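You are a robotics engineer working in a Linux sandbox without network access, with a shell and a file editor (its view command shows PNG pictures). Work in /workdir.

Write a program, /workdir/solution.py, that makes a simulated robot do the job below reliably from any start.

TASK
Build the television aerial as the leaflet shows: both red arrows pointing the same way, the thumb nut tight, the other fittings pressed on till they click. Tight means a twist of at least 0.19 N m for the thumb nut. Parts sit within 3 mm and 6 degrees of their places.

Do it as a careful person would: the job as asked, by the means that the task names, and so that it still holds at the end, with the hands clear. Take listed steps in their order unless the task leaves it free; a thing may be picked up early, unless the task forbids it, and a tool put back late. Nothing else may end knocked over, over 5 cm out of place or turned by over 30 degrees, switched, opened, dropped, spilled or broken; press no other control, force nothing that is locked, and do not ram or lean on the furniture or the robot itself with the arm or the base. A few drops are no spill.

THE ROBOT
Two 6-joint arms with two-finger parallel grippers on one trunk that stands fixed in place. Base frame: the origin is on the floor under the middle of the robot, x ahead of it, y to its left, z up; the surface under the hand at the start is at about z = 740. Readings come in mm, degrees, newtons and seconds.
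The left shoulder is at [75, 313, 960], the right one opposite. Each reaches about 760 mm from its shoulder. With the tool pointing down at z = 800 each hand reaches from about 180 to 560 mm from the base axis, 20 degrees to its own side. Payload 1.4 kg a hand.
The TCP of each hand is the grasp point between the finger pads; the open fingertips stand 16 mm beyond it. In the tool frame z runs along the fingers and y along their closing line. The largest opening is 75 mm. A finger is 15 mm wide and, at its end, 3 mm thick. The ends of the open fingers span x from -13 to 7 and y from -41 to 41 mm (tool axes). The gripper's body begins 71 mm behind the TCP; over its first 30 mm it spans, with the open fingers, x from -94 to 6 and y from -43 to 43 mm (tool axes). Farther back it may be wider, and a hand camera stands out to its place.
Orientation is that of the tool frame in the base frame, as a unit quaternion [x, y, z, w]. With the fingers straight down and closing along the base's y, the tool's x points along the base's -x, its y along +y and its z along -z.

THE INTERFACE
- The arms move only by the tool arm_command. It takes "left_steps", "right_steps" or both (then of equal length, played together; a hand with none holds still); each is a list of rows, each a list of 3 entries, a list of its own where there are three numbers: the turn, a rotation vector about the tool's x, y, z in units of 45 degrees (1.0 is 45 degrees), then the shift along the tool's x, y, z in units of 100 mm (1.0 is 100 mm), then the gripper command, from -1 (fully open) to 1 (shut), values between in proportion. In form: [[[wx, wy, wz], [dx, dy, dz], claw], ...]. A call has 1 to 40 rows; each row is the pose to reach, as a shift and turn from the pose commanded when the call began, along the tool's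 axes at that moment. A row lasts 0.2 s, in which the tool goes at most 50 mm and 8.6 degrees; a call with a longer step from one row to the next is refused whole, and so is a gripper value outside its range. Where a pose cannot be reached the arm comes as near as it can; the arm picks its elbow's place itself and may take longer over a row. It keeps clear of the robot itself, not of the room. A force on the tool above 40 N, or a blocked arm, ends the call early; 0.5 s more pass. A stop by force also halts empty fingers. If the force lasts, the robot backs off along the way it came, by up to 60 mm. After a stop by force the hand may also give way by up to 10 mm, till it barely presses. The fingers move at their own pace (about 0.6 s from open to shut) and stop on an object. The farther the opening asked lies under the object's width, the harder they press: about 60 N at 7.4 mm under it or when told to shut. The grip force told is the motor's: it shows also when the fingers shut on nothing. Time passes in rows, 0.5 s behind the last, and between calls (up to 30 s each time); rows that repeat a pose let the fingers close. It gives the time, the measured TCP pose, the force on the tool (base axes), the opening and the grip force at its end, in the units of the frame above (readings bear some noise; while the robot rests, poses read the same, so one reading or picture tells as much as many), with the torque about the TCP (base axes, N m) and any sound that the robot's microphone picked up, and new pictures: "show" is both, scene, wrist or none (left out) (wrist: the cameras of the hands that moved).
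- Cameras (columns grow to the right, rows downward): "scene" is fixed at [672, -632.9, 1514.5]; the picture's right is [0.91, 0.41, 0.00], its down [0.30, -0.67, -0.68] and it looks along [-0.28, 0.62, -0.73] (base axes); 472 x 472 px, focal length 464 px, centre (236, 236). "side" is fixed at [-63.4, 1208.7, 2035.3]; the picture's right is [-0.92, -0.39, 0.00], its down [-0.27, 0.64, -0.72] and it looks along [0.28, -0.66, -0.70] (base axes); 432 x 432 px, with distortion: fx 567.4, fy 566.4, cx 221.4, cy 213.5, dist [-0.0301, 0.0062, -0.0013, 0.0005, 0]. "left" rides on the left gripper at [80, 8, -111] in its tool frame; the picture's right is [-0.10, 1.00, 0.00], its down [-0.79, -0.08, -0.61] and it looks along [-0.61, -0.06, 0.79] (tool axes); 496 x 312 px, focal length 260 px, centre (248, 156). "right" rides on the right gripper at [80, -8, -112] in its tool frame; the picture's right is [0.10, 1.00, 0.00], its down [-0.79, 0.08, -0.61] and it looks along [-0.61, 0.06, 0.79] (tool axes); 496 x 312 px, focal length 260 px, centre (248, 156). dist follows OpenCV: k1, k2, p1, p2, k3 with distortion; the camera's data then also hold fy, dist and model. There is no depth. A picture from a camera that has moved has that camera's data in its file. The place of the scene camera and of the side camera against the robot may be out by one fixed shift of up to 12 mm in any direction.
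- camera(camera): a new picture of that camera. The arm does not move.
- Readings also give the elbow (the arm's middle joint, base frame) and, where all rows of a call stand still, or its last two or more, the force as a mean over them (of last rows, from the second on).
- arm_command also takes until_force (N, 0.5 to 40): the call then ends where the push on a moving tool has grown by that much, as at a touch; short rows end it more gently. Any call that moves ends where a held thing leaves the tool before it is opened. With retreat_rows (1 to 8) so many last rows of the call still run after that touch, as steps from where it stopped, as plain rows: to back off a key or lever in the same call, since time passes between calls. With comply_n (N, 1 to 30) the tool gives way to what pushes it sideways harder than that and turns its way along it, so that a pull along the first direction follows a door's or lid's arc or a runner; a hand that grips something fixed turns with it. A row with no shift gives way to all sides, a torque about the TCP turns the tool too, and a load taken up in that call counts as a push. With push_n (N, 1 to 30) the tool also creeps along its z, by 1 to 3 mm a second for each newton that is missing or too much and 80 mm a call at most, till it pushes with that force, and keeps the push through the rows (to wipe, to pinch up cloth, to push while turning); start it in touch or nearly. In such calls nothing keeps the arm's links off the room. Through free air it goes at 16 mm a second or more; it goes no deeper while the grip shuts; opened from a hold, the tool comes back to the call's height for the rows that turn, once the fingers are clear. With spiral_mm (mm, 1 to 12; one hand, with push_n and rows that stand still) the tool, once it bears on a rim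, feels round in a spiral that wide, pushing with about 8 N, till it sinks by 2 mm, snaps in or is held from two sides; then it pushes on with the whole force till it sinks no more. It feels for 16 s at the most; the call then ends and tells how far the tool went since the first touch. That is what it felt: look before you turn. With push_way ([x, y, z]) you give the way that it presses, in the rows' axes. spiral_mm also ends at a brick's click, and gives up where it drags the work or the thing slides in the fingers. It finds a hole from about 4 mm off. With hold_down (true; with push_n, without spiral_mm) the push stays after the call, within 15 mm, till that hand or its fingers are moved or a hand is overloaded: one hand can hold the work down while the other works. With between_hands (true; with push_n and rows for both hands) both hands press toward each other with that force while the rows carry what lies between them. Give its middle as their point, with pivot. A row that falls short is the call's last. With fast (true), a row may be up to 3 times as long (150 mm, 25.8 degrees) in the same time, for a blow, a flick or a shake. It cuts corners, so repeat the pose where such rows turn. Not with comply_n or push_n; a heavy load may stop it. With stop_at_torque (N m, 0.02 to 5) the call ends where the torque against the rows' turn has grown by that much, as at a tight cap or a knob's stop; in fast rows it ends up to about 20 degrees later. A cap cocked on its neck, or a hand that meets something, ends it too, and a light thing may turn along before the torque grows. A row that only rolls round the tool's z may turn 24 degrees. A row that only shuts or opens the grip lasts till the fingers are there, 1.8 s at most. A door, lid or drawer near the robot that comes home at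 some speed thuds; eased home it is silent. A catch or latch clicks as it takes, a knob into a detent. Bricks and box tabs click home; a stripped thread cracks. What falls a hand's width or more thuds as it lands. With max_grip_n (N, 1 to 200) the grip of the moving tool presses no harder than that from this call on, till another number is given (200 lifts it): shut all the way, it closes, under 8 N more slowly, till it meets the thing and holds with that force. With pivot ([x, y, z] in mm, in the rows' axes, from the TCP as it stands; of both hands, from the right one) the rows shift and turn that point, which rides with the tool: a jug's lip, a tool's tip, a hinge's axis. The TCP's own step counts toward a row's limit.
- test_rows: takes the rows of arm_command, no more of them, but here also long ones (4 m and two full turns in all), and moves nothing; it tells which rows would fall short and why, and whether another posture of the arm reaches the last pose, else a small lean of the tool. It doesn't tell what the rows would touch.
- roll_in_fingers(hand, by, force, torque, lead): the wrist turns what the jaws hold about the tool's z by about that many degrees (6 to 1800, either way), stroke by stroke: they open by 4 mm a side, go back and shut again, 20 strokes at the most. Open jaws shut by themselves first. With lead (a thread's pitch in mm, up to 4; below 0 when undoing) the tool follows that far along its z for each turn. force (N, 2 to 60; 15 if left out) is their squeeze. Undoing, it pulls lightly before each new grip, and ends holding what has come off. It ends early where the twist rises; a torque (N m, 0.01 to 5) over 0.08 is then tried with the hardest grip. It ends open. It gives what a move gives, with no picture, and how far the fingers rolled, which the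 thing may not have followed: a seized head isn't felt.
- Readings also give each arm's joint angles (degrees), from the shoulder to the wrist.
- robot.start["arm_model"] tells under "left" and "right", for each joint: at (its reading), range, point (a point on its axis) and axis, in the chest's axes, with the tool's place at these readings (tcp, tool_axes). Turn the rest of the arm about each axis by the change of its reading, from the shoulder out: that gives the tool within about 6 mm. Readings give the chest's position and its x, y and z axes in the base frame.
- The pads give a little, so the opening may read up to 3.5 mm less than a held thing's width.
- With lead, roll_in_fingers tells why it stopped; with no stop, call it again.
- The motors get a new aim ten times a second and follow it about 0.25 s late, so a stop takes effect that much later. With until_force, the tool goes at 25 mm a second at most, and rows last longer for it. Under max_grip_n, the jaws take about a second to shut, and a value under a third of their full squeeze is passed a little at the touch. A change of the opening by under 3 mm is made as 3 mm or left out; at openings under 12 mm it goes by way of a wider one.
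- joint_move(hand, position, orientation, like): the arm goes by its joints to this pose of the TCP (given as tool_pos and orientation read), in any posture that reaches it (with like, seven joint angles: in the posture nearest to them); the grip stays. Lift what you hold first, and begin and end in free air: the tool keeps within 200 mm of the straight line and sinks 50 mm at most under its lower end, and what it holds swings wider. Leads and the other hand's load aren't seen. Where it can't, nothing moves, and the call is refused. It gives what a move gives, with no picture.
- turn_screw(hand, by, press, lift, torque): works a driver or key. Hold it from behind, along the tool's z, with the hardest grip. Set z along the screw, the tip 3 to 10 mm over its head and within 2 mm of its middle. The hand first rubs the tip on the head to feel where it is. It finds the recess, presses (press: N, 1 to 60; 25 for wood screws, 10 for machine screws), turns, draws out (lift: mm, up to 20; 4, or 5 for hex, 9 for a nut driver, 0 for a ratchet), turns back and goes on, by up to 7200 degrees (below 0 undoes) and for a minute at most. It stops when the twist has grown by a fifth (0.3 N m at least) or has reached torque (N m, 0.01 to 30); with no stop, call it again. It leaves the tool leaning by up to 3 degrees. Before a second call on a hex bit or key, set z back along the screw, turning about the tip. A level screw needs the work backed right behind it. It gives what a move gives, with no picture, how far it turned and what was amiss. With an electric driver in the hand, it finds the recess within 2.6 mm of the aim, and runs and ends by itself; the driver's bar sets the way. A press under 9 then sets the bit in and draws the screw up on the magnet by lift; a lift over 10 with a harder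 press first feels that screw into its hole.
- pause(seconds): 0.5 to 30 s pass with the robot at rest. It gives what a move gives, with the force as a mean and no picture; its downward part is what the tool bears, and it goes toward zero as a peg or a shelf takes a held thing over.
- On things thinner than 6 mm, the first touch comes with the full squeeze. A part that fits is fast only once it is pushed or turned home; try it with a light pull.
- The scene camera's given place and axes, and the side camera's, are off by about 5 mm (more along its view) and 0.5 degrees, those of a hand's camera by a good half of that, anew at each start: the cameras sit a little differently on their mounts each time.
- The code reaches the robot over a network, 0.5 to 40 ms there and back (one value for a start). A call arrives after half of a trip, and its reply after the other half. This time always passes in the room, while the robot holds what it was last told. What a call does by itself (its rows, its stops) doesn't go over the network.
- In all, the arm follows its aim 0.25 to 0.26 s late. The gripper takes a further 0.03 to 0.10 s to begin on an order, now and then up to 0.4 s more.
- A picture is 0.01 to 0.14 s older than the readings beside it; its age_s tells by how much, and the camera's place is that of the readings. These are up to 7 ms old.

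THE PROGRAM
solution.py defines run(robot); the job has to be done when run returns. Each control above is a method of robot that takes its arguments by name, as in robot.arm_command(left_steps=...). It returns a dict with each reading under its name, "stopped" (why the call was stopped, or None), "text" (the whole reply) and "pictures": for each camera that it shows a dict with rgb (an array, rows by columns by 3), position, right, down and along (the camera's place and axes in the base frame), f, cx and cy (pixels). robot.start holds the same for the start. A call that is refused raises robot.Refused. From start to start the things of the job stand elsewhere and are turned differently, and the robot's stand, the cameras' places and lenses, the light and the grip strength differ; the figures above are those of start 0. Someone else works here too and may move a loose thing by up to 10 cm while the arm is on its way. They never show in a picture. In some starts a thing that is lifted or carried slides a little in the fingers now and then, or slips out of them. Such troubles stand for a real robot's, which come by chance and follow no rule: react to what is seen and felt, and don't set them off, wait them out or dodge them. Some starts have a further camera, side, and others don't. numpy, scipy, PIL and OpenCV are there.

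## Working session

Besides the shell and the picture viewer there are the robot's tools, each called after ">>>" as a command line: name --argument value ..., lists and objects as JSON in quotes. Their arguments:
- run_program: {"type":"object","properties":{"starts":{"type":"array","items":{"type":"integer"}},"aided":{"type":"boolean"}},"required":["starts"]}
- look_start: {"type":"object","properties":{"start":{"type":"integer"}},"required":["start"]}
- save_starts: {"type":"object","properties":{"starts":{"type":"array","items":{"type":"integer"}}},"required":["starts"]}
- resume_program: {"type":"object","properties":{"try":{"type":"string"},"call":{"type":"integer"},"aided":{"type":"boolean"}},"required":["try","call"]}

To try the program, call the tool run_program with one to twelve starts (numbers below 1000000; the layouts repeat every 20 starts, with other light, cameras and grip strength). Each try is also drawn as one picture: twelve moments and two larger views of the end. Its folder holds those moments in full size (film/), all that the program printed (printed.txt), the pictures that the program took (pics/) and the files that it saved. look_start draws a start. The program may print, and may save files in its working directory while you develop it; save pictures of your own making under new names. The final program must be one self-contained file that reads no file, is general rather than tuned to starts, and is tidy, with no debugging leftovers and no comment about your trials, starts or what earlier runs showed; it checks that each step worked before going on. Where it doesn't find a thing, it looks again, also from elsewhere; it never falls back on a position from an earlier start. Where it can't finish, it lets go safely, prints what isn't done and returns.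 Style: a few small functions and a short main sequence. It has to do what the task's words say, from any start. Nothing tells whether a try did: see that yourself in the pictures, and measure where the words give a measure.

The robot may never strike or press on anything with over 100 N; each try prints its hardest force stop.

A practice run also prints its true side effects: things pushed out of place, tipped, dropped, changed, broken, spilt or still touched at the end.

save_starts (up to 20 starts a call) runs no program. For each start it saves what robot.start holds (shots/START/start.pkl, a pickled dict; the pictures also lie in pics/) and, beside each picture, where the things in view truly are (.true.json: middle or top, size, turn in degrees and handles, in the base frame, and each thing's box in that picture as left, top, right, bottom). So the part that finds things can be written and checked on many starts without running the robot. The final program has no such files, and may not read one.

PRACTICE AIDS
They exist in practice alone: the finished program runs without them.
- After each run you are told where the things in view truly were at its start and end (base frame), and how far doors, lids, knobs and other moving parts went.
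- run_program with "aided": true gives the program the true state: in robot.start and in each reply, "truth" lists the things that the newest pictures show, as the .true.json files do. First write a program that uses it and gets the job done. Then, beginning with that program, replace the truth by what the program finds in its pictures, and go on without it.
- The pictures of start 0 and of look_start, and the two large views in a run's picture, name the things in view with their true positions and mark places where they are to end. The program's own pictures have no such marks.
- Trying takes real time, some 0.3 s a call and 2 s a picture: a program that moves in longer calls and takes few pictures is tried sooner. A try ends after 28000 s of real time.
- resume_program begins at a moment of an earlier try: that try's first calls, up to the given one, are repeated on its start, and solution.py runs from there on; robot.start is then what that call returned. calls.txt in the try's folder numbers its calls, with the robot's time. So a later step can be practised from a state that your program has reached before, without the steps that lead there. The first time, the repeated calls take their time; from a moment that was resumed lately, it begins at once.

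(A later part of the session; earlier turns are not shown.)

```bash
cd /workdir; cat src/50_arm.py src/70_moves.py
```

```text
# ---------------------------------------------------------------- arms

FRICTION = np.array([.1, .15, .15, .12, .12, .15])
STIFFNESS = np.radians([80, 80, 80, 10, 10, 10])
SAG = np.array([0, .23, .1, .75, 1., 0])
EMPTY = 1.5
BEND = np.array([0, -.49, 1, -.51, 0, 0])


def nominal_mount(hand):
    s = SIDE[hand]
    along = unit(np.array([-.6084, -.0599 * s, .7914]))
    right = unit(np.cross([-.7875, -.0775 * s, -.6113], along))
    return frame(np.c_[right, np.cross(along, right), along], (80.2, 7.9 * s, -111.5))


class Arm:
    """One arm. Each true joint angle is the read one plus four errors: play, a fixed offset, a sag
    under the hand's weight and a drift over its range. The arm's base may be shifted too."""

    def __init__(self, robot, hand, state):
        self.robot, self.hand, self.state = robot, hand, state
        self.errors = np.array([0 * SAG, 0 * SAG, SAG, 0 * SAG])
        self.origin, self.mount = np.zeros(3), nominal_mount(hand)
        self.lag, self.way, self.travel = np.zeros(6), np.zeros(6), 0.0
        self.read, self.load, self.claw, self.clicked = None, None, -1.0, False
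        self.view = self.white = self.held = None
        self.unsure = False
        self.take(robot.start)
        self.command, self.target = forward(hand, self.read), self.q

    def take(self, reply):
        x = np.array(reply[self.hand + '_orientation'], float)
        pose = shift(reply[self.hand + '_tool_pos']) @ turn(unit(x[:3]), 2 * np.degrees(np.arctan2(norm(x[:3]), x[3])))
        q = inverse(self.hand, pose)
        if self.read is not None:
            self.travel += np.abs(q - self.read).max()
        self.read, self.reply, self.width = q, reply, reply[self.hand + '_width']
        self.force, self.torque = np.array(reply[self.hand + '_ft_force']), np.array(reply[self.hand + '_torque'])
        for sound in re.findall('snap|click|pop', ''.join(re.findall('^heard.*', reply['text'], re.M))):
            self.clicked = sound != 'pop'
        return reply

    def give(self, q, force, point=(0, 0, 0), torque=(0, 0, 0)):
        """How far the joints' aims must lead for the tool to press with a force at a point of its frame."""
        F = self.frames(q)
        moments = np.cross(apply(F[6], point) - F[:6, :3, 3], force) / 1000 + torque
        return (F[range(6), :3, JOINT_AXES] * moments).sum(1) / STIFFNESS

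    def rebase(self):
        """Works out the commanded pose from the motors' load, after a call that chose its own end."""
        self.stay(4)
        lead = self.give(self.q, -self.force, torque=-self.torque)
        self.anchor(lead)
        self.unsure = True

    def anchor(self, lead):
        self.command, self.target, self.lag = forward(self.hand, self.read + lead), self.q, np.zeros(6)

    def causes(self, q):
        """What each of the four errors is multiplied by in a posture."""
        F = np.array(chain(self.hand, q))
        arms, axes = apply(F[5], 90 * Z) - F[:6, :3, 3], F[range(6), :3, JOINT_AXES]
        levers = (axes[:, 1] * arms[:, 0] - axes[:, 0] * arms[:, 1] - [0, 350, 300, 0, 0, 0]) / 100
        return np.array([np.ones(6), np.ones(6), levers, (q - [0, 15, 100, 50, 0, 0]) / 60])

    def error(self, q):
        return (self.errors * self.causes(q)).sum(0)

    def frames(self, q):
        return shift(self.origin) @ np.array(chain(self.hand, q))

    def solve(self, G):
        return inverse(self.hand, shift(-self.origin) @ G)

    def leeway(self, q):
        """Degrees left before a joint's limit."""
        read = q - self.errors[1]
        return np.minimum(read - LOW, HIGH - read).min(-1)

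    def tool_at(self, read):
        return self.frames(read + self.error(read))[6]

    @property
    def q(self):
        return self.read + self.error(self.read)

    @property
    def tool(self):
        return self.tool_at(self.read)

    def call(self, rows, show=None, **options):
        if show:
            options['show'] = 'wrist'
        reply = self.take(self.robot.arm_command(**{self.hand + '_steps': rows}, **options))
        if self.load and self.width < max(self.held - 4, EMPTY):
            part, self.load = self.load, None
            self.rebase()
            if self.width > EMPTY:
                self.load, self.held = part, self.width
            raise Astray(part, 'has slipped')
        return reply

    def stay(self, rows=1, **options):
        return self.call([[[0, 0, 0], [0, 0, 0], self.claw]] * rows, **options)

    def send(self, aims, **options):
        """Commands tool poses, one a row, or more where a step is too long. False if the arm fell short."""
        poses = [self.command]
        for aim in aims:
            last = poses[-1]
            n = int(max(np.divide(apart(last, aim), (48, 8.3)))) + 1
            poses += [between(last, aim, (k + 1) / n) for k in range(n)]
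        for k in range(1, len(poses), 40):
            steps = [gap(self.command, pose) for pose in poses[k:k + 40]]
            self.command = poses[k:k + 40][-1]
            reply = self.call([[(np.degrees(g[3:]) / 45).tolist(), (g[:3] / 100).tolist(), self.claw] for g in steps],
                              **(options if k + 40 >= len(poses) else {}))
            if reply['stopped'] or 'out of reach' in reply['text']:
                self.rebase()
                return False
        return True

    def follow(self, targets, free=True, push=(0, 0, 0), point=(0, 0, 0), **options):
        """Runs through true joint angles, allowing for friction. What is out of reach is given up in reach,
        not in height. In free air the arm's lag is measured anew."""
        aims, last, error = [], self.target, self.error(self.read)
        for q in targets:
            self.way, last = np.where(np.abs(q - last) > .04, np.sign(q - last), self.way), q
            error = self.error(q - error)
            aim = q - error + self.lag + FRICTION * self.way + self.give(q, push, point)
            aim += max(0, LOW[2] - aim[2]) * BEND
            aims.append(forward(self.hand, np.clip(aim, LOW, HIGH)))
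        self.target = last
        if not self.send(aims, **options):
            return False
        if free:
            miss = np.abs(last - self.q).max()
            self.lag = self.lag + .6 * (last - self.q) / max(1, miss)
            self.lag /= max(1, np.abs(self.lag).max() / 1.8)
            return miss < 2.5
        return True

    def glide(self, *legs, **options):
        """Moves the tool through straight legs, each a number of rows and the pose that it ends in."""
        poses = [self.frames(self.target)[6]]
        for rows, goal in legs:
            poses += [between(poses[-1], goal, (k + 1) / rows) for k in range(rows)]
        return self.follow(self.solve(np.array(poses[1:])), **options)

    def line(self, goal, pace=12.0, **options):
        """Moves the tool straight to a pose, by at most `pace` mm a row."""
        distance, angle = apart(self.frames(self.target)[6], goal)
        if not (distance < 80 and angle < 45):
            raise Trouble('the %s hand is far from where it should be' % self.hand)
        return self.glide((int(max(distance / pace, angle / min(6, pace / 2))) + 1, goal), (1, goal), **options)

    def bear(self, force, point=(0, 0, 0), torque=(0, 0, 0), rows=3, **options):
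        """Stays where it is and presses with a force at a point; with no force it comes to rest."""
        self.target = self.q
        aim = forward(self.hand, self.read + self.lag + self.give(self.q, force, point, torque))
        return self.send([between(self.command, aim, min(1, (k + 1) / rows)) for k in range(rows + 1)], **options)

    def relax(self, **options):
        return self.bear((0, 0, 0), **options)

    def sweep(self, path, **options):
        """Moves through postures by the joints, easing into each. A doubtful record of the command drifts on the way."""
        targets = []
        for a, b in zip(path, path[1:]):
            stations = [forward(self.hand, q) for q in np.linspace(a, b, 7)]
            distance, angle = np.max([apart(A, B) for A, B in zip(stations, stations[1:])], 0) * 6
            n = int(max(distance / 36, angle / 7)) + 1
            targets += [a + (b - a) * t for t in np.r_[np.arange(1, n) / n, 1 - .35 / n, 1]]
        arrived = self.follow(targets + targets[-1:], **options)
        if arrived and self.unsure and np.abs(inverse(self.hand, self.command) - self.read).max() > 1:
            self.anchor(FRICTION * self.way)
        return arrived

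    def set_opening(self, width):
        self.claw = float(np.clip(1 - width / 37.5, -1, 1))

    def open(self, width, **options):
        self.set_opening(width)
        return self.stay(**options)


# ---------------------------------------------------------------- getting about

def within_limits(arm, q):
    return np.clip(q, LOW + 5 + arm.errors[1], HIGH - 5 + arm.errors[1])


def lifted(arm, q, z):
    """A posture with the tool raised to a height, and drawn in as far as that needs."""
    G = arm.frames(q)[6]
    G[2, 3] = max(G[2, 3], z)
    inward = unit((shoulder(arm.hand) - G[:3, 3]) * [1, 1, 0])
    Q = arm.solve(np.array([shift(inward * d) @ G for d in range(0, 200, 10)]))
    return within_limits(arm, Q[np.argmax((Q[:, 2] > 40) & (Q[:, 3] < 88))])


def rest(hand):
    return inverse(hand, pointing((270, 420 * SIDE[hand], 1000), 25 * SIDE[hand], 10))


def stride(a, b):
    """Roughly how far the hand goes between two postures."""
    return norm((b - a) * [8, 8, 6, 4, 3, 3])


def on_the_way(a, b):
    return np.linspace(a, b, int(stride(a, b) / 14) + 2)[1:]


def explore(arm, start, goal, clear):
    """A way through clear postures, if one is found by growing a tree from each end, at random and toward the other."""
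    rng, trees = np.random.default_rng(0), ([[start]], [[goal]])
    for k in range(600):
        aim = within_limits(arm, rng.normal(trees[k % 2][rng.integers(len(trees[k % 2]))][-1], rng.choice([4, 15, 30])))
        for tree in trees[::(-1) ** k]:
            path = min(tree, key=lambda path: stride(path[-1], aim))
            postures = list(itertools.takewhile(clear, on_the_way(path[-1], aim)))
            if not postures:
                break
            tree.append(path + postures[-1:])
            aim = postures[-1]
        if stride(trees[0][-1][-1], trees[1][-1][-1]) < 1:
            path = trees[0][-1] + trees[1][-1][-2::-1]
            for n in range(len(path) - 2, 0, -1):
                if all(map(clear, on_the_way(path[n - 1], path[n + 1]))):
                    del path[n]
            return path
    return None


def route(world, arm, goal):
    """Postures that lead to the goal posture with room to spare."""
    boxes, hand, start = world.obstacles(arm, now=True), world.hand(arm), arm.q
    ends = [world.room(arm, q, hand, boxes) for q in (start, goal)]

    def spare(q, wanted):
        room = world.room(arm, q, hand, boxes)
        need = min(wanted, ends[0] - 1 + stride(q, start) / 9, ends[1] - 1 + stride(q, goal) / 9)
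        return min(room - need, 100 * (room - min(*ends, 6) + 1.5))

    def margin(path, enough):
        worst = FAR
        for q in np.random.default_rng(0).permutation(np.concatenate([on_the_way(a, b) for a, b in zip(path, path[1:])])):
            worst = min(worst, spare(q, 24))
            if worst < enough:
                break
        return worst

    heights = [forward(arm.hand, q)[2, 3] for q in (start, goal)]
    paths, detours = [[start, goal]], []
    for z in sorted([min(heights) + 30, *(max(heights) + np.array([0, 35, 70, 110, 160, 220]))]):
        up, down = lifted(arm, start, z), lifted(arm, goal, z)
        paths += [[start, up, goal], [start, down, goal], [start, up, down, goal]]
        detours.append([start, up, rest(arm.hand), down, goal])
    best, chosen = -25, None
    for path in paths + detours:
        value = margin(path, best)
        if value > best:
            best, chosen = value, path
        if best >= 0:
            break
    if best < -12:
        chosen = (explore(arm, start, goal, lambda q: spare(q, 16) > -2) or chosen
                  or explore(arm, start, goal, lambda q: spare(q, 8) > -2))
    if chosen is None:
        raise Trouble('no free way for the %s arm' % arm.hand)
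    return [q for k, q in enumerate(chosen) if k == 0 or np.abs(q - chosen[k - 1]).max() > .3 or k == len(chosen) - 1]


def go(world, arm, q, **options):
    """Takes an arm through free air to a posture."""
    for _ in range(3):
        if arm.sweep(route(world, arm, q), **options):
            return
        arm.rebase()
        if norm(arm.force) > 10:
            break
    raise Trouble('the %s arm was stopped on its way' % arm.hand)


def travel(world, arm, goal, **options):
    """Takes an arm to a posture or a tool pose, with the other arm out of the way."""
    for other in world.arms:
        if other is not arm and np.abs(other.q - rest(other.hand)).max() > 12:
            go(world, other, rest(other.hand))
    go(world, arm, arm.solve(goal) if goal.ndim == 2 else goal, **options)


def effort(arm, Q):
    return norm((Q - arm.q) * [1, 1, .7, .5, .5, .4])


def viewpoint(world, arm, point, distance, unlike, facing, room):
    """A posture whose camera has a clear view of a point: from another direction than those
    in `unlike`, and as much along the line `facing` as may be. Gives its price too."""
    sight = unit(np.array([-.33, 0, .94]))
    poses = np.array([pointing((0, 0, 0), yaw, pitch) for yaw in range(-180, 180, 15) for pitch in (-20, -5, 10, 25, 40)])
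    spans = np.repeat([1, 1.2, 1.5, 2], len(poses))
    poses = np.tile(poses, (4, 1, 1))
    ways = poses[:, :3, :3] @ sight
    poses[:, :3, 3] = point - ways * distance * spans[:, None] - poses[:, :3, :3] @ arm.mount[:3, 3]
    Q = arm.solve(poses)
    cost = effort(arm, Q) + 200 * spans + 40 * np.abs(ways[:, 2] + .88) - 300 * np.minimum(np.abs(ways @ facing), .6)
    for other in unlike:
        cost += 200 * np.exp(-(norm(ways - other) / .45) ** 2)
    boxes, hand = world.obstacles(arm), world.hand(arm)
    tall = [(BEAM, np.eye(4))] + [(p.shape, inv(world.where(p))) for p in world.known()
                                  if arm not in p.lineage() and norm(world.where(p)[:2, 3] - point[:2]) > 20]
    for k in np.argsort(cost):
        eye = apply(poses[k], arm.mount[:3, 3])
        if arm.leeway(Q[k]) > 7 and world.room(arm, Q[k], hand, boxes) > room and not any(
                hidden(S.solids, apply(M, eye), apply(M, [point - 30 * ways[k]]), 10)[0] for S, M in tall):
            return cost[k] + norm(point - shoulder(arm.hand)) / 2, arm, Q[k], ways[k]
    return np.inf, arm, None, None


def look_at(world, point, distance, unlike, arms=None, facing=0 * Z, room=20):
    """Takes a picture of a point, if it can be seen; its direction is added to the list `unlike`."""
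    _, arm, q, way = min((viewpoint(world, arm, point, distance, unlike, facing, room) for arm in arms or world.arms),
                         key=lambda option: option[0])
    if q is None:
        return None
    travel(world, arm, q, show=True)
    unlike.append(way)
    return picture(world, arm)


def picture(world, arm):
    """The newest picture of a hand's camera, tied to the big things in it."""
    view = world.picture(arm)
    for part in world.known():
        if part.seat is None:
            world.track(view, part, .58)
    return view
```

```bash
cd /workdir; cat src/30_parts.py; sed -n 1,156p src/10_geometry.py
```

```text
# ---------------------------------------------------------------- the kit

STUDS = dict(reflector=-178, dipole=-128, red=-82, orange=-46, yellow=46, green=81, blue=116, purple=151, white=186)
ROD_LENGTHS = dict(red=171, orange=161, yellow=151, green=141, blue=131, purple=121, white=111)
ORDER = ('mast', 'knob', 'boom', 'washer', 'nut', 'dipole', 'reflector', 'lid', *ROD_LENGTHS)
SHINY = .2
PAD = np.array([1, 0, 10.])


def foot_shape():
    top = 28.3
    S = Shape().box(200, 120, 1.3, top, r=30).box(204, 123.8, 0, 1.3, r=32).mark(rect(25.2, 16, top))
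    half = [[31.5, 9.4, top], [61.5, 9.4, top], [61.5, 23.7, top]]
    S.mark(half + [[86.5, 0, top]] + [[x, -y, z] for x, y, z in half[::-1]])
    return S.loft(ring(5.7, top, -62, -15), ring(5.7, 38.2, -62, -15), ring(4.1, 39.2, -62, -15))


def boom_shape():
    S = Shape().box(390, 21.9, 1.2, 12, x=3, r=3.5).mark(rect(14.6, 10.7, 12))
    S.box(386, 20, 0, 1.2, x=3, see=0).mark([[18.7, 6.9, 12], [33.7, 0, 12], [18.7, -6.9, 12]])
    for x in STUDS.values():
        S.loft(rect(5.6, 9.5, 12, x), rect(5.6, 9.5, 17.4, x), rect(4, 7.9, 18.4, x))
    return S


def mast_shape():
    return Shape().box(24.4, 15.5, 0, 109.5).box(13.6, 9.7, 109.5, 120).disc(5.5, 120, 133.5, see=.4)


def rod_shape(length):
    S = Shape().box(14, 20, 0, 24).mark(rect(7, 11, 0), -Z, .7)
    seam = rect(14, 20, 7)
    for a, b in zip(seam, np.roll(seam, -1, 0)):
        side = unit((a + b) * [1, 1, 0])[None]
        S.add(a[None], b[None], side, side, .25, True)
    for s in (1, -1):
        S.bar(4.5, (0, 10 * s, 13), (0, length / 2 * s, 13), skip=(0,), see=SHINY)
    return S


def dipole_shape():
    S = Shape().box(35.6, 48, 0, 23.6, solid=False).box(35.6, 48, 0, 15, see=0)
    S.mark(rect(30.1, 42.4, 23.6)).mark(rect(22.2, 33, 16)).mark(rect(7, 11, 0), -Z)
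    for s in (1, -1):
        S.box(2.8, 48, 0, 23.6, x=16.4 * s, see=0).box(35.6, 2.8, 0, 23.6, y=22.6 * s, see=0)
        S.disc(5.8, 16, 17.9, y=10.1 * s, skip=(0,)).bar(5, (-10, 108 * s, 10.5), (10, 108 * s, 10.5), see=0)
        for x in (-13, 13):
            S.bar(5, (x, 24 * s, 10.5), (x, 102 * s, 10.5), skip=(0, 1), see=SHINY)
    return S


def reflector_shape():
    S = Shape().box(13.5, 23.4, 0, 15.3).box(9.2, 14.8, 15.3, 97.6)
    for z in (11.6, 34, 56, 78):
        S.bar(3.8, (0, -106, z), (0, 106, z), skip=(0, 1), see=SHINY)
    for y in (-103.8, 103.8):
        S.bar(3.2, (0, y, 11.6), (0, y, 78), skip=(0, 1), see=SHINY)
    return S


def lid_shape():
    return Shape().box(35.7, 47.8, 6.2, 13, r=2).box(29, 41, 0, 6.2, see=.3)


def washer_shape():
    return Shape().disc(25, 0, 4.6).mark(ring(6, 4.6))


def nut_shape():
    S = Shape().loft(ring(14, 2.8), ring(27.3, 5), ring(26.1, 14), skip=(0,)).disc(13.3, 0, 2.8, skip=(1,))
    return S.mark(ring(6.3, 0), -Z).mark(ring(12.2, 14)).mark(ring(5.7, 14), see=.5)


def knob_shape():
    return Shape().loft(ring(23.5, 0), ring(23.5, 11.3), ring(21.1, 16), skip=(1,)).mark(ring(6.5, 0), -Z)


def fittings_board_shape():
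    S = Shape().box(290, 220, 0, 8).box(39.8, 49.5, 8, 22, -55, 80.3)
    for y in (50, -10, -70):
        S.box(5, 5, 8, 12.5, -115, y, see=0)
    return S


def rod_board_shape():
    S = Shape().box(290.6, 180.5, 0, 8)
    for x in range(-126, 127, 42):
        S.box(5.6, 9.5, 8, 12.5, x, see=0)
    return S


def cues_of(name):
    """Marks that tell a part's ends apart, as points on the mark, points beside it and the normal of their face."""
    def across(x, *levels):
        return np.array([[x, y, z] for y in np.linspace(-7, 7, 12) for z in levels])

    if name in ROD_LENGTHS:
        hole = (rect(2.5, 6, 0, r=1), np.r_[rect(10.4, 15.4, 0, r=2), rect(10.4, 6, 0)], -Z)
        return [hole] + [(across(7 * s, 7), across(7 * s, 5.5, 8.5), s * X) for s in (1, -1)]
    return [(ring(3, 0), ring(12, 0), -Z)] if name == 'knob' else []


def grips(point, yaw, width, pitches, price=0, short=0):
    """Ways to hold a part by a point: the tool's pose in the part's frame, the width held and a price."""
    return [(pointing(point, yaw, pitch) @ shift(-PAD - short * Z), width, price) for pitch in pitches]


def shallow(z, yaw, width, pitches):
    """Ways to hold a flat part with the fingertips no lower than z."""
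    levels = z + 5.75 * (np.cos(np.radians(pitches)) + np.abs(np.sin(np.radians(pitches))))
    return [way for pitch, level in zip(pitches, levels)
            for way in grips((0, 0, level), yaw, width, [pitch], (pitch / width * 5) ** 2)]


def by_the_ends(z, width, pitches, x=0, yaw=0, short=3.3):
    """Ways to hold a part that lies on its side by its top and its bottom."""
    return [(shift(x, 0, z) @ turn(X, side) @ grip, *rest)
            for side in (90, -90) for grip, *rest in grips((0, 0, 0), yaw, width, pitches, 5, short)]


def by_the_bars(part, pose):
    """Makeshift ways to take a part, as it now lies, by one of its bars."""
    ways = []
    for middle, axes, half in zip(*as_boxes(apply(pose, part.shape.boxes))):
        axis, count = axes[:, half.argmax()], int(half.max() / 14) + 1
        if 1.5 < half.min() and np.median(half) < 3 and half.max() > 20 and abs(axis[2]) < .5:
            heading = turn(Z, np.degrees(np.arctan2(axis[1], axis[0]))) @ turn(Y, -np.degrees(np.arcsin(axis[2])))
            ways += [(inv(pose) @ shift(middle + along * axis) @ heading @ turn(X, lean) @ grip, *rest)
                     for along in np.linspace(9 - half.max(), half.max() - 9, min(count, 3)) for lean in (-15, 0, 15)
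                     for yaw in (0, 180) for grip, *rest in grips((0, 0, 0), yaw, 2 * half.min(), (-20, 5, 30), 60, 2)]
    return ways


def ways_to_hold(name):
    across, along, every, upright = 0, 90, range(-170, 181, 10), range(-30, 61, 10)
    if name in ROD_LENGTHS:
        corners = [a * s for a in (0, 15, 30, 39, 48, 57, 66, 114, 123, 132, 141, 150, 165) for s in (1, -1)][1:]
        return (grips((0, 0, 13), along, 14, upright) + grips((0, 0, 13), across, 20, corners, 25, 9.6)
                + by_the_ends(12, 24, (50, 56, 65, 77, 90, 103, 115, 124, 130)))
    return dict(
        boom=shallow(2.7, across, 22, range(-20, 41, 10)) + shallow(2.7, 180, 22, range(-20, 41, 10))
        + [(pointing((0, 0, 9.3 + abs(lean) / 10), yaw, pitch, lean) @ shift(-PAD), 22, 20 + 3 * abs(lean))
           for yaw in (0, 180) for pitch in (0, 12) for lean in (-14, -7, 7, 14)]
        + [way for x in (-24, 24) for yaw in (0, 180) for way in by_the_ends(6, 12, (-15, 0, 15, 30), x, yaw, 7.5)],
        mast=grips((0, 0, 92), across, 15.6, every) + grips((0, 0, 92), along, 24.6, every)
        + grips((0, 0, 96), across, 15.6, every, 12, 3) + grips((0, 0, 60), across, 15.6, every, 8)
        + grips((0, 0, 60), along, 24.6, every, 8),
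        dipole=grips((0, 0, 11), along, 35.6, upright) + grips((0, 0, 3.5), across, 48, range(120, 241, 10), 30)
        + by_the_ends(11.8, 23.6, (65, 77, 90, 103, 115), short=12),
        reflector=grips((0, 0, 82), along, 9.6, upright) + grips((0, 0, 90), across, 15, upright)
        + grips((0, 0, 90), across, 15, every, 20, 2),
        lid=shallow(7, along, 35.7, range(-20, 41, 10)) + shallow(7, across, 47.8, range(-20, 41, 10))
        + grips((0, 0, 9), along, 35.7, every, 30) + grips((0, 0, 9), across, 47.8, every, 30),
        washer=shallow(.8, across, 25, (0, -8, 8, 16, 24, 32)),
        nut=grips((0, 0, 10), across, 26.3, range(-10, 31, 10)) + grips((0, 0, 9), across, 26.3, every, 20, 2)
        + by_the_ends(7, 14, [0]),
        knob=shallow(4.5, across, 23.2, range(-30, 41, 10)) + grips((0, 0, 8), across, 23.2, every, 10, 2)
        + by_the_ends(8, 16, [0])).get(name, [])


# Colours as shares of the table's, each with the range of brightness that it is seen in.
GREY, BLACK, WOOD = ((.62, .65, .7), .25, .82), ((.15, .14, .13), 0, .3), ((.65, .48, .34), .2, .75)
PAINT = dict(red=((.81, .26, .23), .1, .8), orange=((.97, .51, .17), .15, .9), yellow=((1.05, .89, .27), .2, 1.2),
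             green=((.3, .56, .29), .08, .7), blue=((.33, .45, .79), .12, .9), purple=((.45, .3, .62), .1, .8),
             white=((.94, .94, .93), .35, 1.6))


class Part:
    """A thing of the kit. Its pose is given in the frame of the arm or part that holds it, if there is one."""

    def __init__(self, name, shape, symmetry, colours, falls=(), body=0, arrow=None, tip=0, home=None):
        self.name, self.shape, self.colours, self.arrow = name, shape, colours, arrow
        self.ways, self.cues, self.tip, self.home = ways_to_hold(name), cues_of(name), tip, home
        self.turns = np.array([turn(Z, a) for a in np.arange(symmetry) * 360 / symmetry])
        self.plain = .6 if name in ('dipole', 'reflector') else .85 if name in ROD_LENGTHS else 1
        self.body = shape.boxes[body]
        self.middle, self.top = self.body.mean(0), 17 if name == 'dipole' else shape.boxes[..., 2].max()
        self.rests = [self.resting(M) for M in (np.eye(4), *falls)]
        self.leans = [self.resting(turn(Y, angle)) for angle in (68, 112) if name in ROD_LENGTHS]
        self.pose = self.holder = self.state = self.last = self.shadow = self.leg = None
        self.fitted, self.sought, self.failures = False, False, []
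        self.base, self.seat, self.depth, self.catch = None, None, 0, name not in ('boom', 'washer', 'nut')

    def resting(self, M):
        """The part turned by M, standing on z = 0 with its middle over the origin."""
        M = M @ shift(-self.middle)
        return shift(0, 0, -apply(M, self.shape.boxes)[..., 2].min()) @ M

    def flipped(self, pose, axis=Y):
        return pose @ shift(self.middle) @ turn(axis, 180) @ shift(-self.middle)

    def place(self):
        """Where the part belongs, in the frame of the foot."""
        return self.base.place() @ self.seat if self.base else np.eye(4)

    def lineage(self):
        return [self] + (self.holder.lineage() if isinstance(self.holder, Part) else [self.holder] if self.holder else [])


def make_kit():
    SIDEWAYS, FORWARD, OVER = turn(X, 90), turn(Y, 90), turn(X, 180)
    parts = [
        Part('foot', foot_shape(), 1, [GREY, PAINT['red']], arrow=(58, 0, 28.4)),
        Part('fittings board', fittings_board_shape(), 1, [WOOD]),
        Part('rod board', rod_board_shape(), 2, [WOOD]),
        Part('boom', boom_shape(), 1, [GREY, PAINT['red']], (SIDEWAYS, inv(SIDEWAYS), OVER), arrow=(23.7, 0, 12.1), tip=42),
        Part('dipole', dipole_shape(), 2, [BLACK, PAINT['green']], (OVER, FORWARD), tip=42, home=shift(40, 0, 8)),
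        Part('mast', mast_shape(), 2, [BLACK], (SIDEWAYS, FORWARD), home=shift(-55, 80.3, 8) @ turn(Z, 90)),
        Part('reflector', reflector_shape(), 2, [BLACK], (FORWARD,), body=1, home=shift(120, 0, 8)),
        Part('knob', knob_shape(), 24, [((.25, .56, .58), .1, .9)], (SIDEWAYS, OVER), tip=20),
        Part('lid', lid_shape(), 2, [((.43, .44, .48), .1, .62)], (OVER, SIDEWAYS, FORWARD)),
        Part('nut', nut_shape(), 24, [((.28, .28, .29), 0, .45), PAINT['yellow']], (OVER, SIDEWAYS), tip=20),
        Part('washer', washer_shape(), 24, [((.86, .88, .91), .4, 3)])]
    parts += [Part(name, rod_shape(length), 2, [PAINT[name]], (FORWARD, OVER), tip=15)
              for name, length in ROD_LENGTHS.items()]
    kit = {part.name: part for part in parts}
    places = [('mast', 'foot', (0, 0, 8.3), 20), ('knob', 'foot', (-62, -15, 28.5), 10.5), ('boom', 'mast', (0, 0, 109.5), 11),
              ('washer', 'boom', (0, 0, 12), 11.3), ('nut', 'boom', (0, 0, 16.6), 7.4), ('lid', 'dipole', (0, 0, 20.2), 3.4)]
    for name, base, seat, depth in places + [(name, 'boom', (x, 0, 12), 6.4) for name, x in STUDS.items()]:
        kit[name].base, kit[name].seat, kit[name].depth = kit[base], shift(seat), depth
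    return kit
"""Builds the set-top aerial with two arms, guided by the cameras on the hands.

Lengths are in mm, angles in degrees, poses are 4 x 4 matrices in the base frame.
"""
import itertools
import re

import cv2
import numpy as np

TABLE = 740.0
BOARD = 748.0
X, Y, Z = np.eye(3)


class Trouble(Exception):
    """Something didn't go as it should."""


class Astray(Trouble):
    """A part is no longer where it was thought to be."""

    def __init__(self, part, how="isn't where it was"):
        super().__init__('the %s %s' % (part.name, how))
        self.part = part


# ---------------------------------------------------------------- poses

def frame(R=np.eye(3), p=(0, 0, 0)):
    M = np.eye(4)
    M[:3, :3], M[:3, 3] = R, p
    return M


def shift(*p):
    return frame(p=np.ravel(p))


def turn(axis, degrees=1.0):
    return frame(cv2.Rodrigues(np.radians(degrees) * np.asarray(axis, float))[0])


def inv(M):
    return frame(M[:3, :3].T, -M[:3, :3].T @ M[:3, 3])


def apply(M, points):
    return np.asarray(points, float) @ M[:3, :3].T + M[:3, 3]


def norm(v):
    return np.sqrt((np.asarray(v) ** 2).sum(-1))


def unit(v):
    return v / (norm(v)[..., None] + 1e-12)


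def step(v):
    """The pose made of a shift and a rotation vector in radians."""
    return frame(cv2.Rodrigues(v[3:])[0], v[:3])


def gap(A, B):
    """The step that leads from pose A to pose B, in the axes of A."""
    D = inv(A) @ B
    return np.concatenate([D[:3, 3], cv2.Rodrigues(D[:3, :3])[0][:, 0]])


def apart(A, B):
    """Distance and angle between two poses."""
    g = gap(A, B)
    return norm(g[:3]), np.degrees(norm(g[3:]))


def between(A, B, t):
    return A @ step(gap(A, B) * t)


def adjoint(M):
    """Carries a small step from the frame M into the frame that M is given in."""
    A = np.zeros((6, 6))
    A[:3, :3] = A[3:, 3:] = M[:3, :3]
    A[:3, 3:] = np.cross(M[:3, 3], M[:3, :3].T).T
    return A


def spread(*sigmas, about=np.eye(4)):
    """Covariance of a pose from six deviations, taken in the frame `about`."""
    A = adjoint(about) * np.concatenate([sigmas[:3], np.radians(sigmas[3:])])
    return A @ A.T


def yaw_of(M):
    return np.degrees(np.arctan2(M[1, 0], M[0, 0]))


def aligning(a, b):
    """The least turn that takes direction a to direction b."""
    axis = np.cross(a, b)
    return turn(unit(axis), np.degrees(np.arctan2(norm(axis), np.dot(a, b))))


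def pointing(p, yaw=0, pitch=0, lean=0):
    """A tool at p with its fingers down, then pitched forward and leant sideways."""
    return shift(p) @ turn(Z, yaw) @ turn(Y, 180 - pitch) @ turn(X, lean)


# ---------------------------------------------------------------- arm model

SIDE = {'left': 1, 'right': -1}
LOW = np.array([-148, -88, 33, -88, -88, -118.])
HIGH = np.array([148, 118, 175, 88, 88, 118.])
JOINT_AXES = (2, 1, 1, 1, 0, 2)
LINKS = ((20, 0, 0), (0, 0, 264), (-60, 0, 245), (0, 0, 74), (0, 0, 0))
TCP = shift(44, 0, 166.6)


def shoulder(hand):
    return np.array([60, 300 * SIDE[hand], 960.])


def chain(hand, q):
    """The frames of the six joints, and the tool's."""
    M, frames = np.eye(4), []
    for link, axis, angle in zip((shoulder(hand),) + LINKS, JOINT_AXES, np.radians(q)):
        A, i, j = shift(link), (axis + 1) % 3, (axis + 2) % 3
        A[i, i] = A[j, j] = np.cos(angle)
        A[j, i], A[i, j] = np.sin(angle), -np.sin(angle)
        M = M @ A
        frames.append(M)
    return frames + [M @ TCP]


def forward(hand, q):
    return chain(hand, q)[-1]


def inverse(hand, G):
    """Joint angles for one tool pose or a stack of them; out of reach the elbow is straight."""
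    R = G[..., :3, :3]
    W = G[..., :3, 3] - R @ TCP[:3, 3] - shoulder(hand)
    azimuth = np.arctan2(W[..., 1], W[..., 0])
    c, s = np.cos(azimuth)[..., None], np.sin(azimuth)[..., None]
    out, side = c * R[..., 0, :] + s * R[..., 1, :], c * R[..., 1, :] - s * R[..., 0, :]
    pitch = np.arctan2(out[..., 2], R[..., 2, 2]) % (2 * np.pi)
    a = norm(W[..., :2]) - 20 - 74 * np.sin(pitch)
    b = W[..., 2] - 74 * np.cos(pitch)
    fore = np.hypot(60, 245)
    bend = np.arccos(np.clip((a * a + b * b - 264 ** 2 - fore ** 2) / (2 * 264 * fore), -1, 1))
    upper = np.arctan2(a, b) - np.arctan2(fore * np.sin(bend), 264 + fore * np.cos(bend))
    elbow = bend + np.arctan2(60, 245)
    return np.degrees(np.stack([azimuth, upper, elbow, pitch - upper - elbow,
                                -np.arcsin(np.clip(side[..., 2], -1, 1)),
                                np.arctan2(side[..., 0], side[..., 1])], -1))
```

```bash
cd /workdir; cat mk; cat exp/dbg.py; cat exp/r1.py; ls tools exp; grep -n "SAVED" runs/060_start119/log.txt | head -20
```

```text
#!/bin/bash
# mk [exp]: builds solution.py
cd /workdir
if [ -n "$1" ]; then cat src/[1-8]*.py exp/common.py $(for e in "$@"; do echo exp/$e.py; done) > solution.py; else cat src/*.py > solution.py; fi
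python -c "import ast;ast.parse(open('solution.py').read())"
import time,traceback
W=[None]
def now(): return max(a.reply['t'] for a in W[0].arms)
D=np.array([1,1,1,57.3,57.3,57.3])
OUT=[]
import resource,signal
def _alarm(*a): raise TimeoutError('wall clock')
if not globals().get('LOUD'):
    try: resource.setrlimit(resource.RLIMIT_DATA,(1300<<20,1300<<20)); signal.signal(signal.SIGALRM,_alarm); signal.alarm(3000)
    except Exception as e: print('no guard',e)
T0=time.time()
def say(*a):
    if time.time()-T0>3000: raise TimeoutError('wall clock')
    OUT.append(' '.join(map(str,('%6.1f'%now(),*a))))
    if not globals().get('LOUD'): open('log.txt','a').write(OUT[-1]+'\n')
    if globals().get('LOUD'): print(OUT[-1],flush=True)
TAPE=[]; TF=None if globals().get('LOUD') else open('tape.tmp','wb')
class Recorder:
    def __init__(s,robot): s.robot=robot; s.start=robot.start; s.Refused=robot.Refused; s.note('start',{},robot.start)
    def note(s,name,k,r):
        c=dict(r); c['pictures']={n:{**p,'rgb':cv2.imencode('.png',p['rgb'])[1]} for n,p in (r.get('pictures') or {}).items() if n in SIDE}
        TAPE.append(name); pickle.dump((name,k,c),TF); return r
    def __getattr__(s,name): return lambda **k:s.note(name,k,getattr(s.robot,name)(**k))
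def dump():
    if globals().get('LOUD'): return
    print('rss %d MB cpu %d s wall %d s'%(resource.getrusage(0).ru_maxrss>>10,time.process_time(),time.time()-T0))
    open('log.txt','w').write('\n'.join(OUT)+'\n'); pickle.dump(LOG,open('log.pkl','wb')); LOG.clear()
    TF.close(); f=open('tape.tmp','rb'); pickle.dump([pickle.load(f) for _ in TAPE],open('tape.pkl','wb')); import os; os.remove('tape.tmp')
TH={}
_take=Arm.take
def _tk(self,reply):
    TH.update(truths(reply)); r=_take(self,reply)
    x=[l for l in reply['text'].split('\n') if l.startswith('heard')]
    if W[0] and (reply.get('stopped') or x or 'out of reach' in reply['text']): say('   !',self.hand,reply.get('stopped'),x,'out of reach' in reply['text'],self.force,self.width)
    return r
Arm.take=_tk
def centre(w,p):
    B=p.shape.boxes.reshape(-1,3); return apply(w.where(p),(B.min(0)+B.max(0))/2)
def tru(n):
    t=TH.get(n); return t and 'T(%d %d %d y%d t%d z%d)'%(*t['centre'],t['yaw'],t['tilt'],t['foot_top_z'][0])
def est(w,p):
    if p not in w.known(): return p.name+':none'
    M=w.where(p); return '%s(%d %d %d y%d t%d)'%(p.name,*np.rint(centre(w,p)),round(yaw_of(M)),round(np.degrees(np.arccos(np.clip(M[2,2],-1,1)))))
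def wrap(name,after=None,before=None):
    f=globals()[name]
    def g(*a,**k):
        if before: before(*a,**k)
        t=time.process_time(); r=f(*a,**k); g.cpu=time.process_time()-t
        if after: after(r,*a,**k)
        return r
    globals()[name]=g
QS=[]
_track=World.track
def _tr(self,view,part,*a,**k):
    r=_track(self,view,part,*a,**k); QS.append((part.name[:4],r[0])); return r
World.track=_tr
_pic=World.picture
def _pc(self,arm):
    v=_pic(self,arm); QS.clear(); keep(v,'',poses={p.name:self.where(p) for p in self.known()},white=arm.white); LOG[-1]['rgb']=cv2.imencode('.png',v.rgb)[1]; return v
World.picture=_pc
def stamp():
    w=W[0]
    if LOG and w:
        a=w.arms[LOG[-1]['hand']=='right']; LOG[-1].update(after={p.name:w.where(p) for p in w.known()},cam2=a.tool@a.mount,mount=a.mount)
_c2=Arm.call
def _call2(self,*a,**k):
    if LOG and 'after' not in LOG[-1]: stamp()
    return _c2(self,*a,**k)
Arm.call=_call2
def qs(): return '#%d '%(len(LOG)-1)+' '.join('%s%.2f'%q for q in dict(QS).items() if q[1] and q[0] not in('fitt','rod '))
def seat_of(world,part):
    now=world.where(part); seat=min(world.where(part.base)@part.seat@part.turns,key=lambda M:apart(M,now)[1])
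    return seat@turn(Z,yaw_of(inv(seat)@now)) if len(part.turns)>2 else seat
def err(w,p): return gap(seat_of(w,p),w.where(p))*D
wrap('survey',lambda r,w:say('survey',*[est(w,p) for p in w.parts.values()]))
wrap('examine',lambda r,w,p:say('examine',r,est(w,p),tru(p.name),'#%d'%(len(LOG)-1),FIT[0] and 'q%.2f lead%.2f odds%.1f n%d'%(FIT[0].quality,min(FIT[0].lead,9),FIT[0].odds,len(FIT[0].views))) or FIT.__setitem__(0,None))
FIT=[None]; wrap('find',lambda r,*a,**k:FIT.__setitem__(0,r))
REH=[0]
def _plan(R,w,p):
    r=R[0]
    if not REH[0] and r: say('plan',p.name,r.arm.hand,'final' if r.settled is None else ('stage',r.target[:3,3].round(),round(r.settled[2,2],1)),r.width,r.openings,r.arm.solve(w.where(p)@r.grip).round(),r.arm.solve(r.target@r.grip).round(),'cpu%.1f'%plan.cpu)
wrap('plan',_plan)
wrap('choose_place',lambda r,*a:(REH.__setitem__(0,0),say('place',a[-1],r,'cpu%.0f'%choose_place.cpu)),lambda *a:REH.__setitem__(0,1))
wrap('recover',None,lambda w,p,t:say('TROUBLE',t,est(w,p),tru(p.name)))
wrap('holds_fast',lambda r,p:say('  fast',r,err(W[0],p),tru(p.name)))
wrap('twist',lambda r,w,a,g,y,l,**o:o.get('free',1) or say('  twist',round(y[0]),round(y[-1]),round(l,1),a.torque,a.force,tru('nut')))
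wrap('confirm',lambda r,w,p:say('  confirm',r,qs(),err(w,p)))
wrap('see',lambda r,w,a,*p,**k:p and not a.load and say('  see',qs()))
wrap('see_load',lambda r,w,a,*p,**k:say('  load',qs(),gap(a.grip0,a.load.pose)*D,a.width))
wrap('take_hold',lambda r,w,a,p,g:(setattr(a,'grip0',p.pose),say('  hold',a.width,a.force,gap(inv(g),p.pose)*D)))
def rel(w,p):
    B=w.parts['boom'] if p.base.name in('boom','dipole') else w.parts['foot']; b=B.name
    if p.name not in TH or b not in TH: return ''
    return 'estErr',(centre(w,p)-centre(w,B)-np.subtract(TH[p.name]['centre'],TH[b]['centre'])).round(1)
_sl=see_load
def see_load(w,a,*o,**k):
    _sl(w,a,*o,**k)
    if o: OUT[-1]+=' '+str(rel(w,a.load)[1:])
wrap('hover',lambda r,w,p,g:say('  above',miss(w,p,g)*D,(p.holder.target-p.holder.q)))
wrap('wipe',lambda r,w,p,*x:say('  wiped',err(w,p),p.holder.force),lambda w,p,*x:say('  rim',err(w,p),p.holder.force,tru(p.name)))
wrap('tamp',lambda r,w,p:say('  tamped',r,err(w,p),tru(p.name)))
if globals().get('LOUD'):
    _fo=Arm.follow; Arm.follow=lambda *a,**k:_fo(*a,**k) or True
wrap('enter',lambda r,w,p,*a:say('  entered',err(w,p),p.holder.force))
wrap('press',lambda r,a,*x:say('  pressed',r,a.load and err(W[0],a.load)))
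wrap('fit_on',lambda r,w,p,*l:say('SITS',est(w,p),tru(p.name),err(w,p)))
wrap('slide_foot',lambda r,w,path,a,g,*x:say('slid',a.hand,path[0],path[-1],'slant%d'%np.degrees(np.arccos(-g[2,2])),est(w,w.parts['foot']),tru('foot')))
def save(w,tag=''):
    S=dict(P=w.P,area=w.area,fence=w.fence,tag=tag,TH=TH,arms=[{k:v for k,v in vars(a).items() if k not in('robot','reply','view','load')} for a in w.arms],
           parts={n:(p.pose,p.last,getattr(p.holder,'name',None),p.fitted) for n,p in w.parts.items()})
    say('SAVED',tag,'call',len(TAPE)-1)
    if not globals().get('LOUD'): pickle.dump(S,open('state_%.1f.pkl'%now(),'wb'))
def load_state(w,f):
    S=pickle.load(open(f,'rb')); w.P,w.area,w.fence=S['P'],S['area'],S['fence']; TH.update(S['TH'])
    for a,d in zip(w.arms,S['arms']): vars(a).update(d)
    for n,(pose,last,h,*f) in S['parts'].items(): p=w.parts[n]; p.pose,p.last,p.holder,p.fitted=pose,last,h and w.parts[h],f[0] if f else bool(h)
    return S['tag']
def restore(robot):
    w=W[0]=World(robot if globals().get('LOUD') else Recorder(robot)); t=robot.start['t']
    if t<5: return w,None
    fs=[(abs(float(f.split('state_')[1][:-4])-t),f) for f in glob.glob('/workdir/runs/*/state_*.pkl')]
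    fs=[(d+sum(abs(np.subtract(a['read'],b.read)).max() for a,b in zip(pickle.load(open(f,'rb'))['arms'],w.arms)),f) for d,f in fs if d<6]
    d,f=min(fs,key=lambda x:(round(x[0],1),[-ord(c) for c in x[1]])); print('restored',f,round(d,2))
    assert d<8
    reads=[a.read for a in w.arms]; tag=load_state(w,f)
    for a,q in zip(w.arms,reads): a.read=q
    return w,tag
def run(robot):
    try:
        w,tag=restore(robot); K=w.parts
        steps=[('survey',lambda:survey(w))]+[(n,lambda n=n:persist(w,K[n],move)) for n in ORDER]; steps.insert(2,('foot',lambda:persist(w,K['foot'],bring_foot)))
        names=[s[0] for s in steps]
        for n,f in steps[names.index(tag)+1 if tag else 0:names.index(LAST)+1]: f(); save(w,n)
        if 'after' in globals(): after(w)
        stand_clear(w)
    except Exception as e: globals()['T0']+=100; say(''.join(l for l in traceback.format_exc().splitlines(True) if '^^' not in l)); print(repr(e))
    finally: dump()
LAST='white'
exp:
bak
common.py
d2.py
data.py
dbg.py
dith.py
e1.py
e2.py
e3.py
e4.py
e5.py
e6.py
e7.py
e8.py
e9.py
fric.py
k.py
k2.py
r1.py
self.py
t1.py
t2.py
t3.py
x1.py
x2.py
x3.py
x4.py
x5.py
x6.py
x7.py
x8.py

tools:
armfit.py
b.py
base.py
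boomlog.py
boomturn.py
cal.py
calls.py
clicks.py
cmd.py
crop.py
ed.py
ekf.py
fall.py
fb.py
fing.py
fq.py
fsum.py
kin.py
lib.py
models.py
mont.py
nutdepth.py
nutend.py
nutfull.py
oor.py
oor2.py
ortho.py
p.py
pr.py
q.py
refl.py
replay.py
rt.py
shape.py
show.py
st.py
stack.py
stiff.py
stops.py
sum.py
sv.py
sv2.py
svm.py
svt.py
sw.py
tab.py
tab2.py
vis.py
vw.py
why.py
2:  32.0 SAVED survey call 15
19: 116.8 SAVED mast call 43
25: 173.2 SAVED foot call 55
47: 253.1 SAVED knob call 93
```

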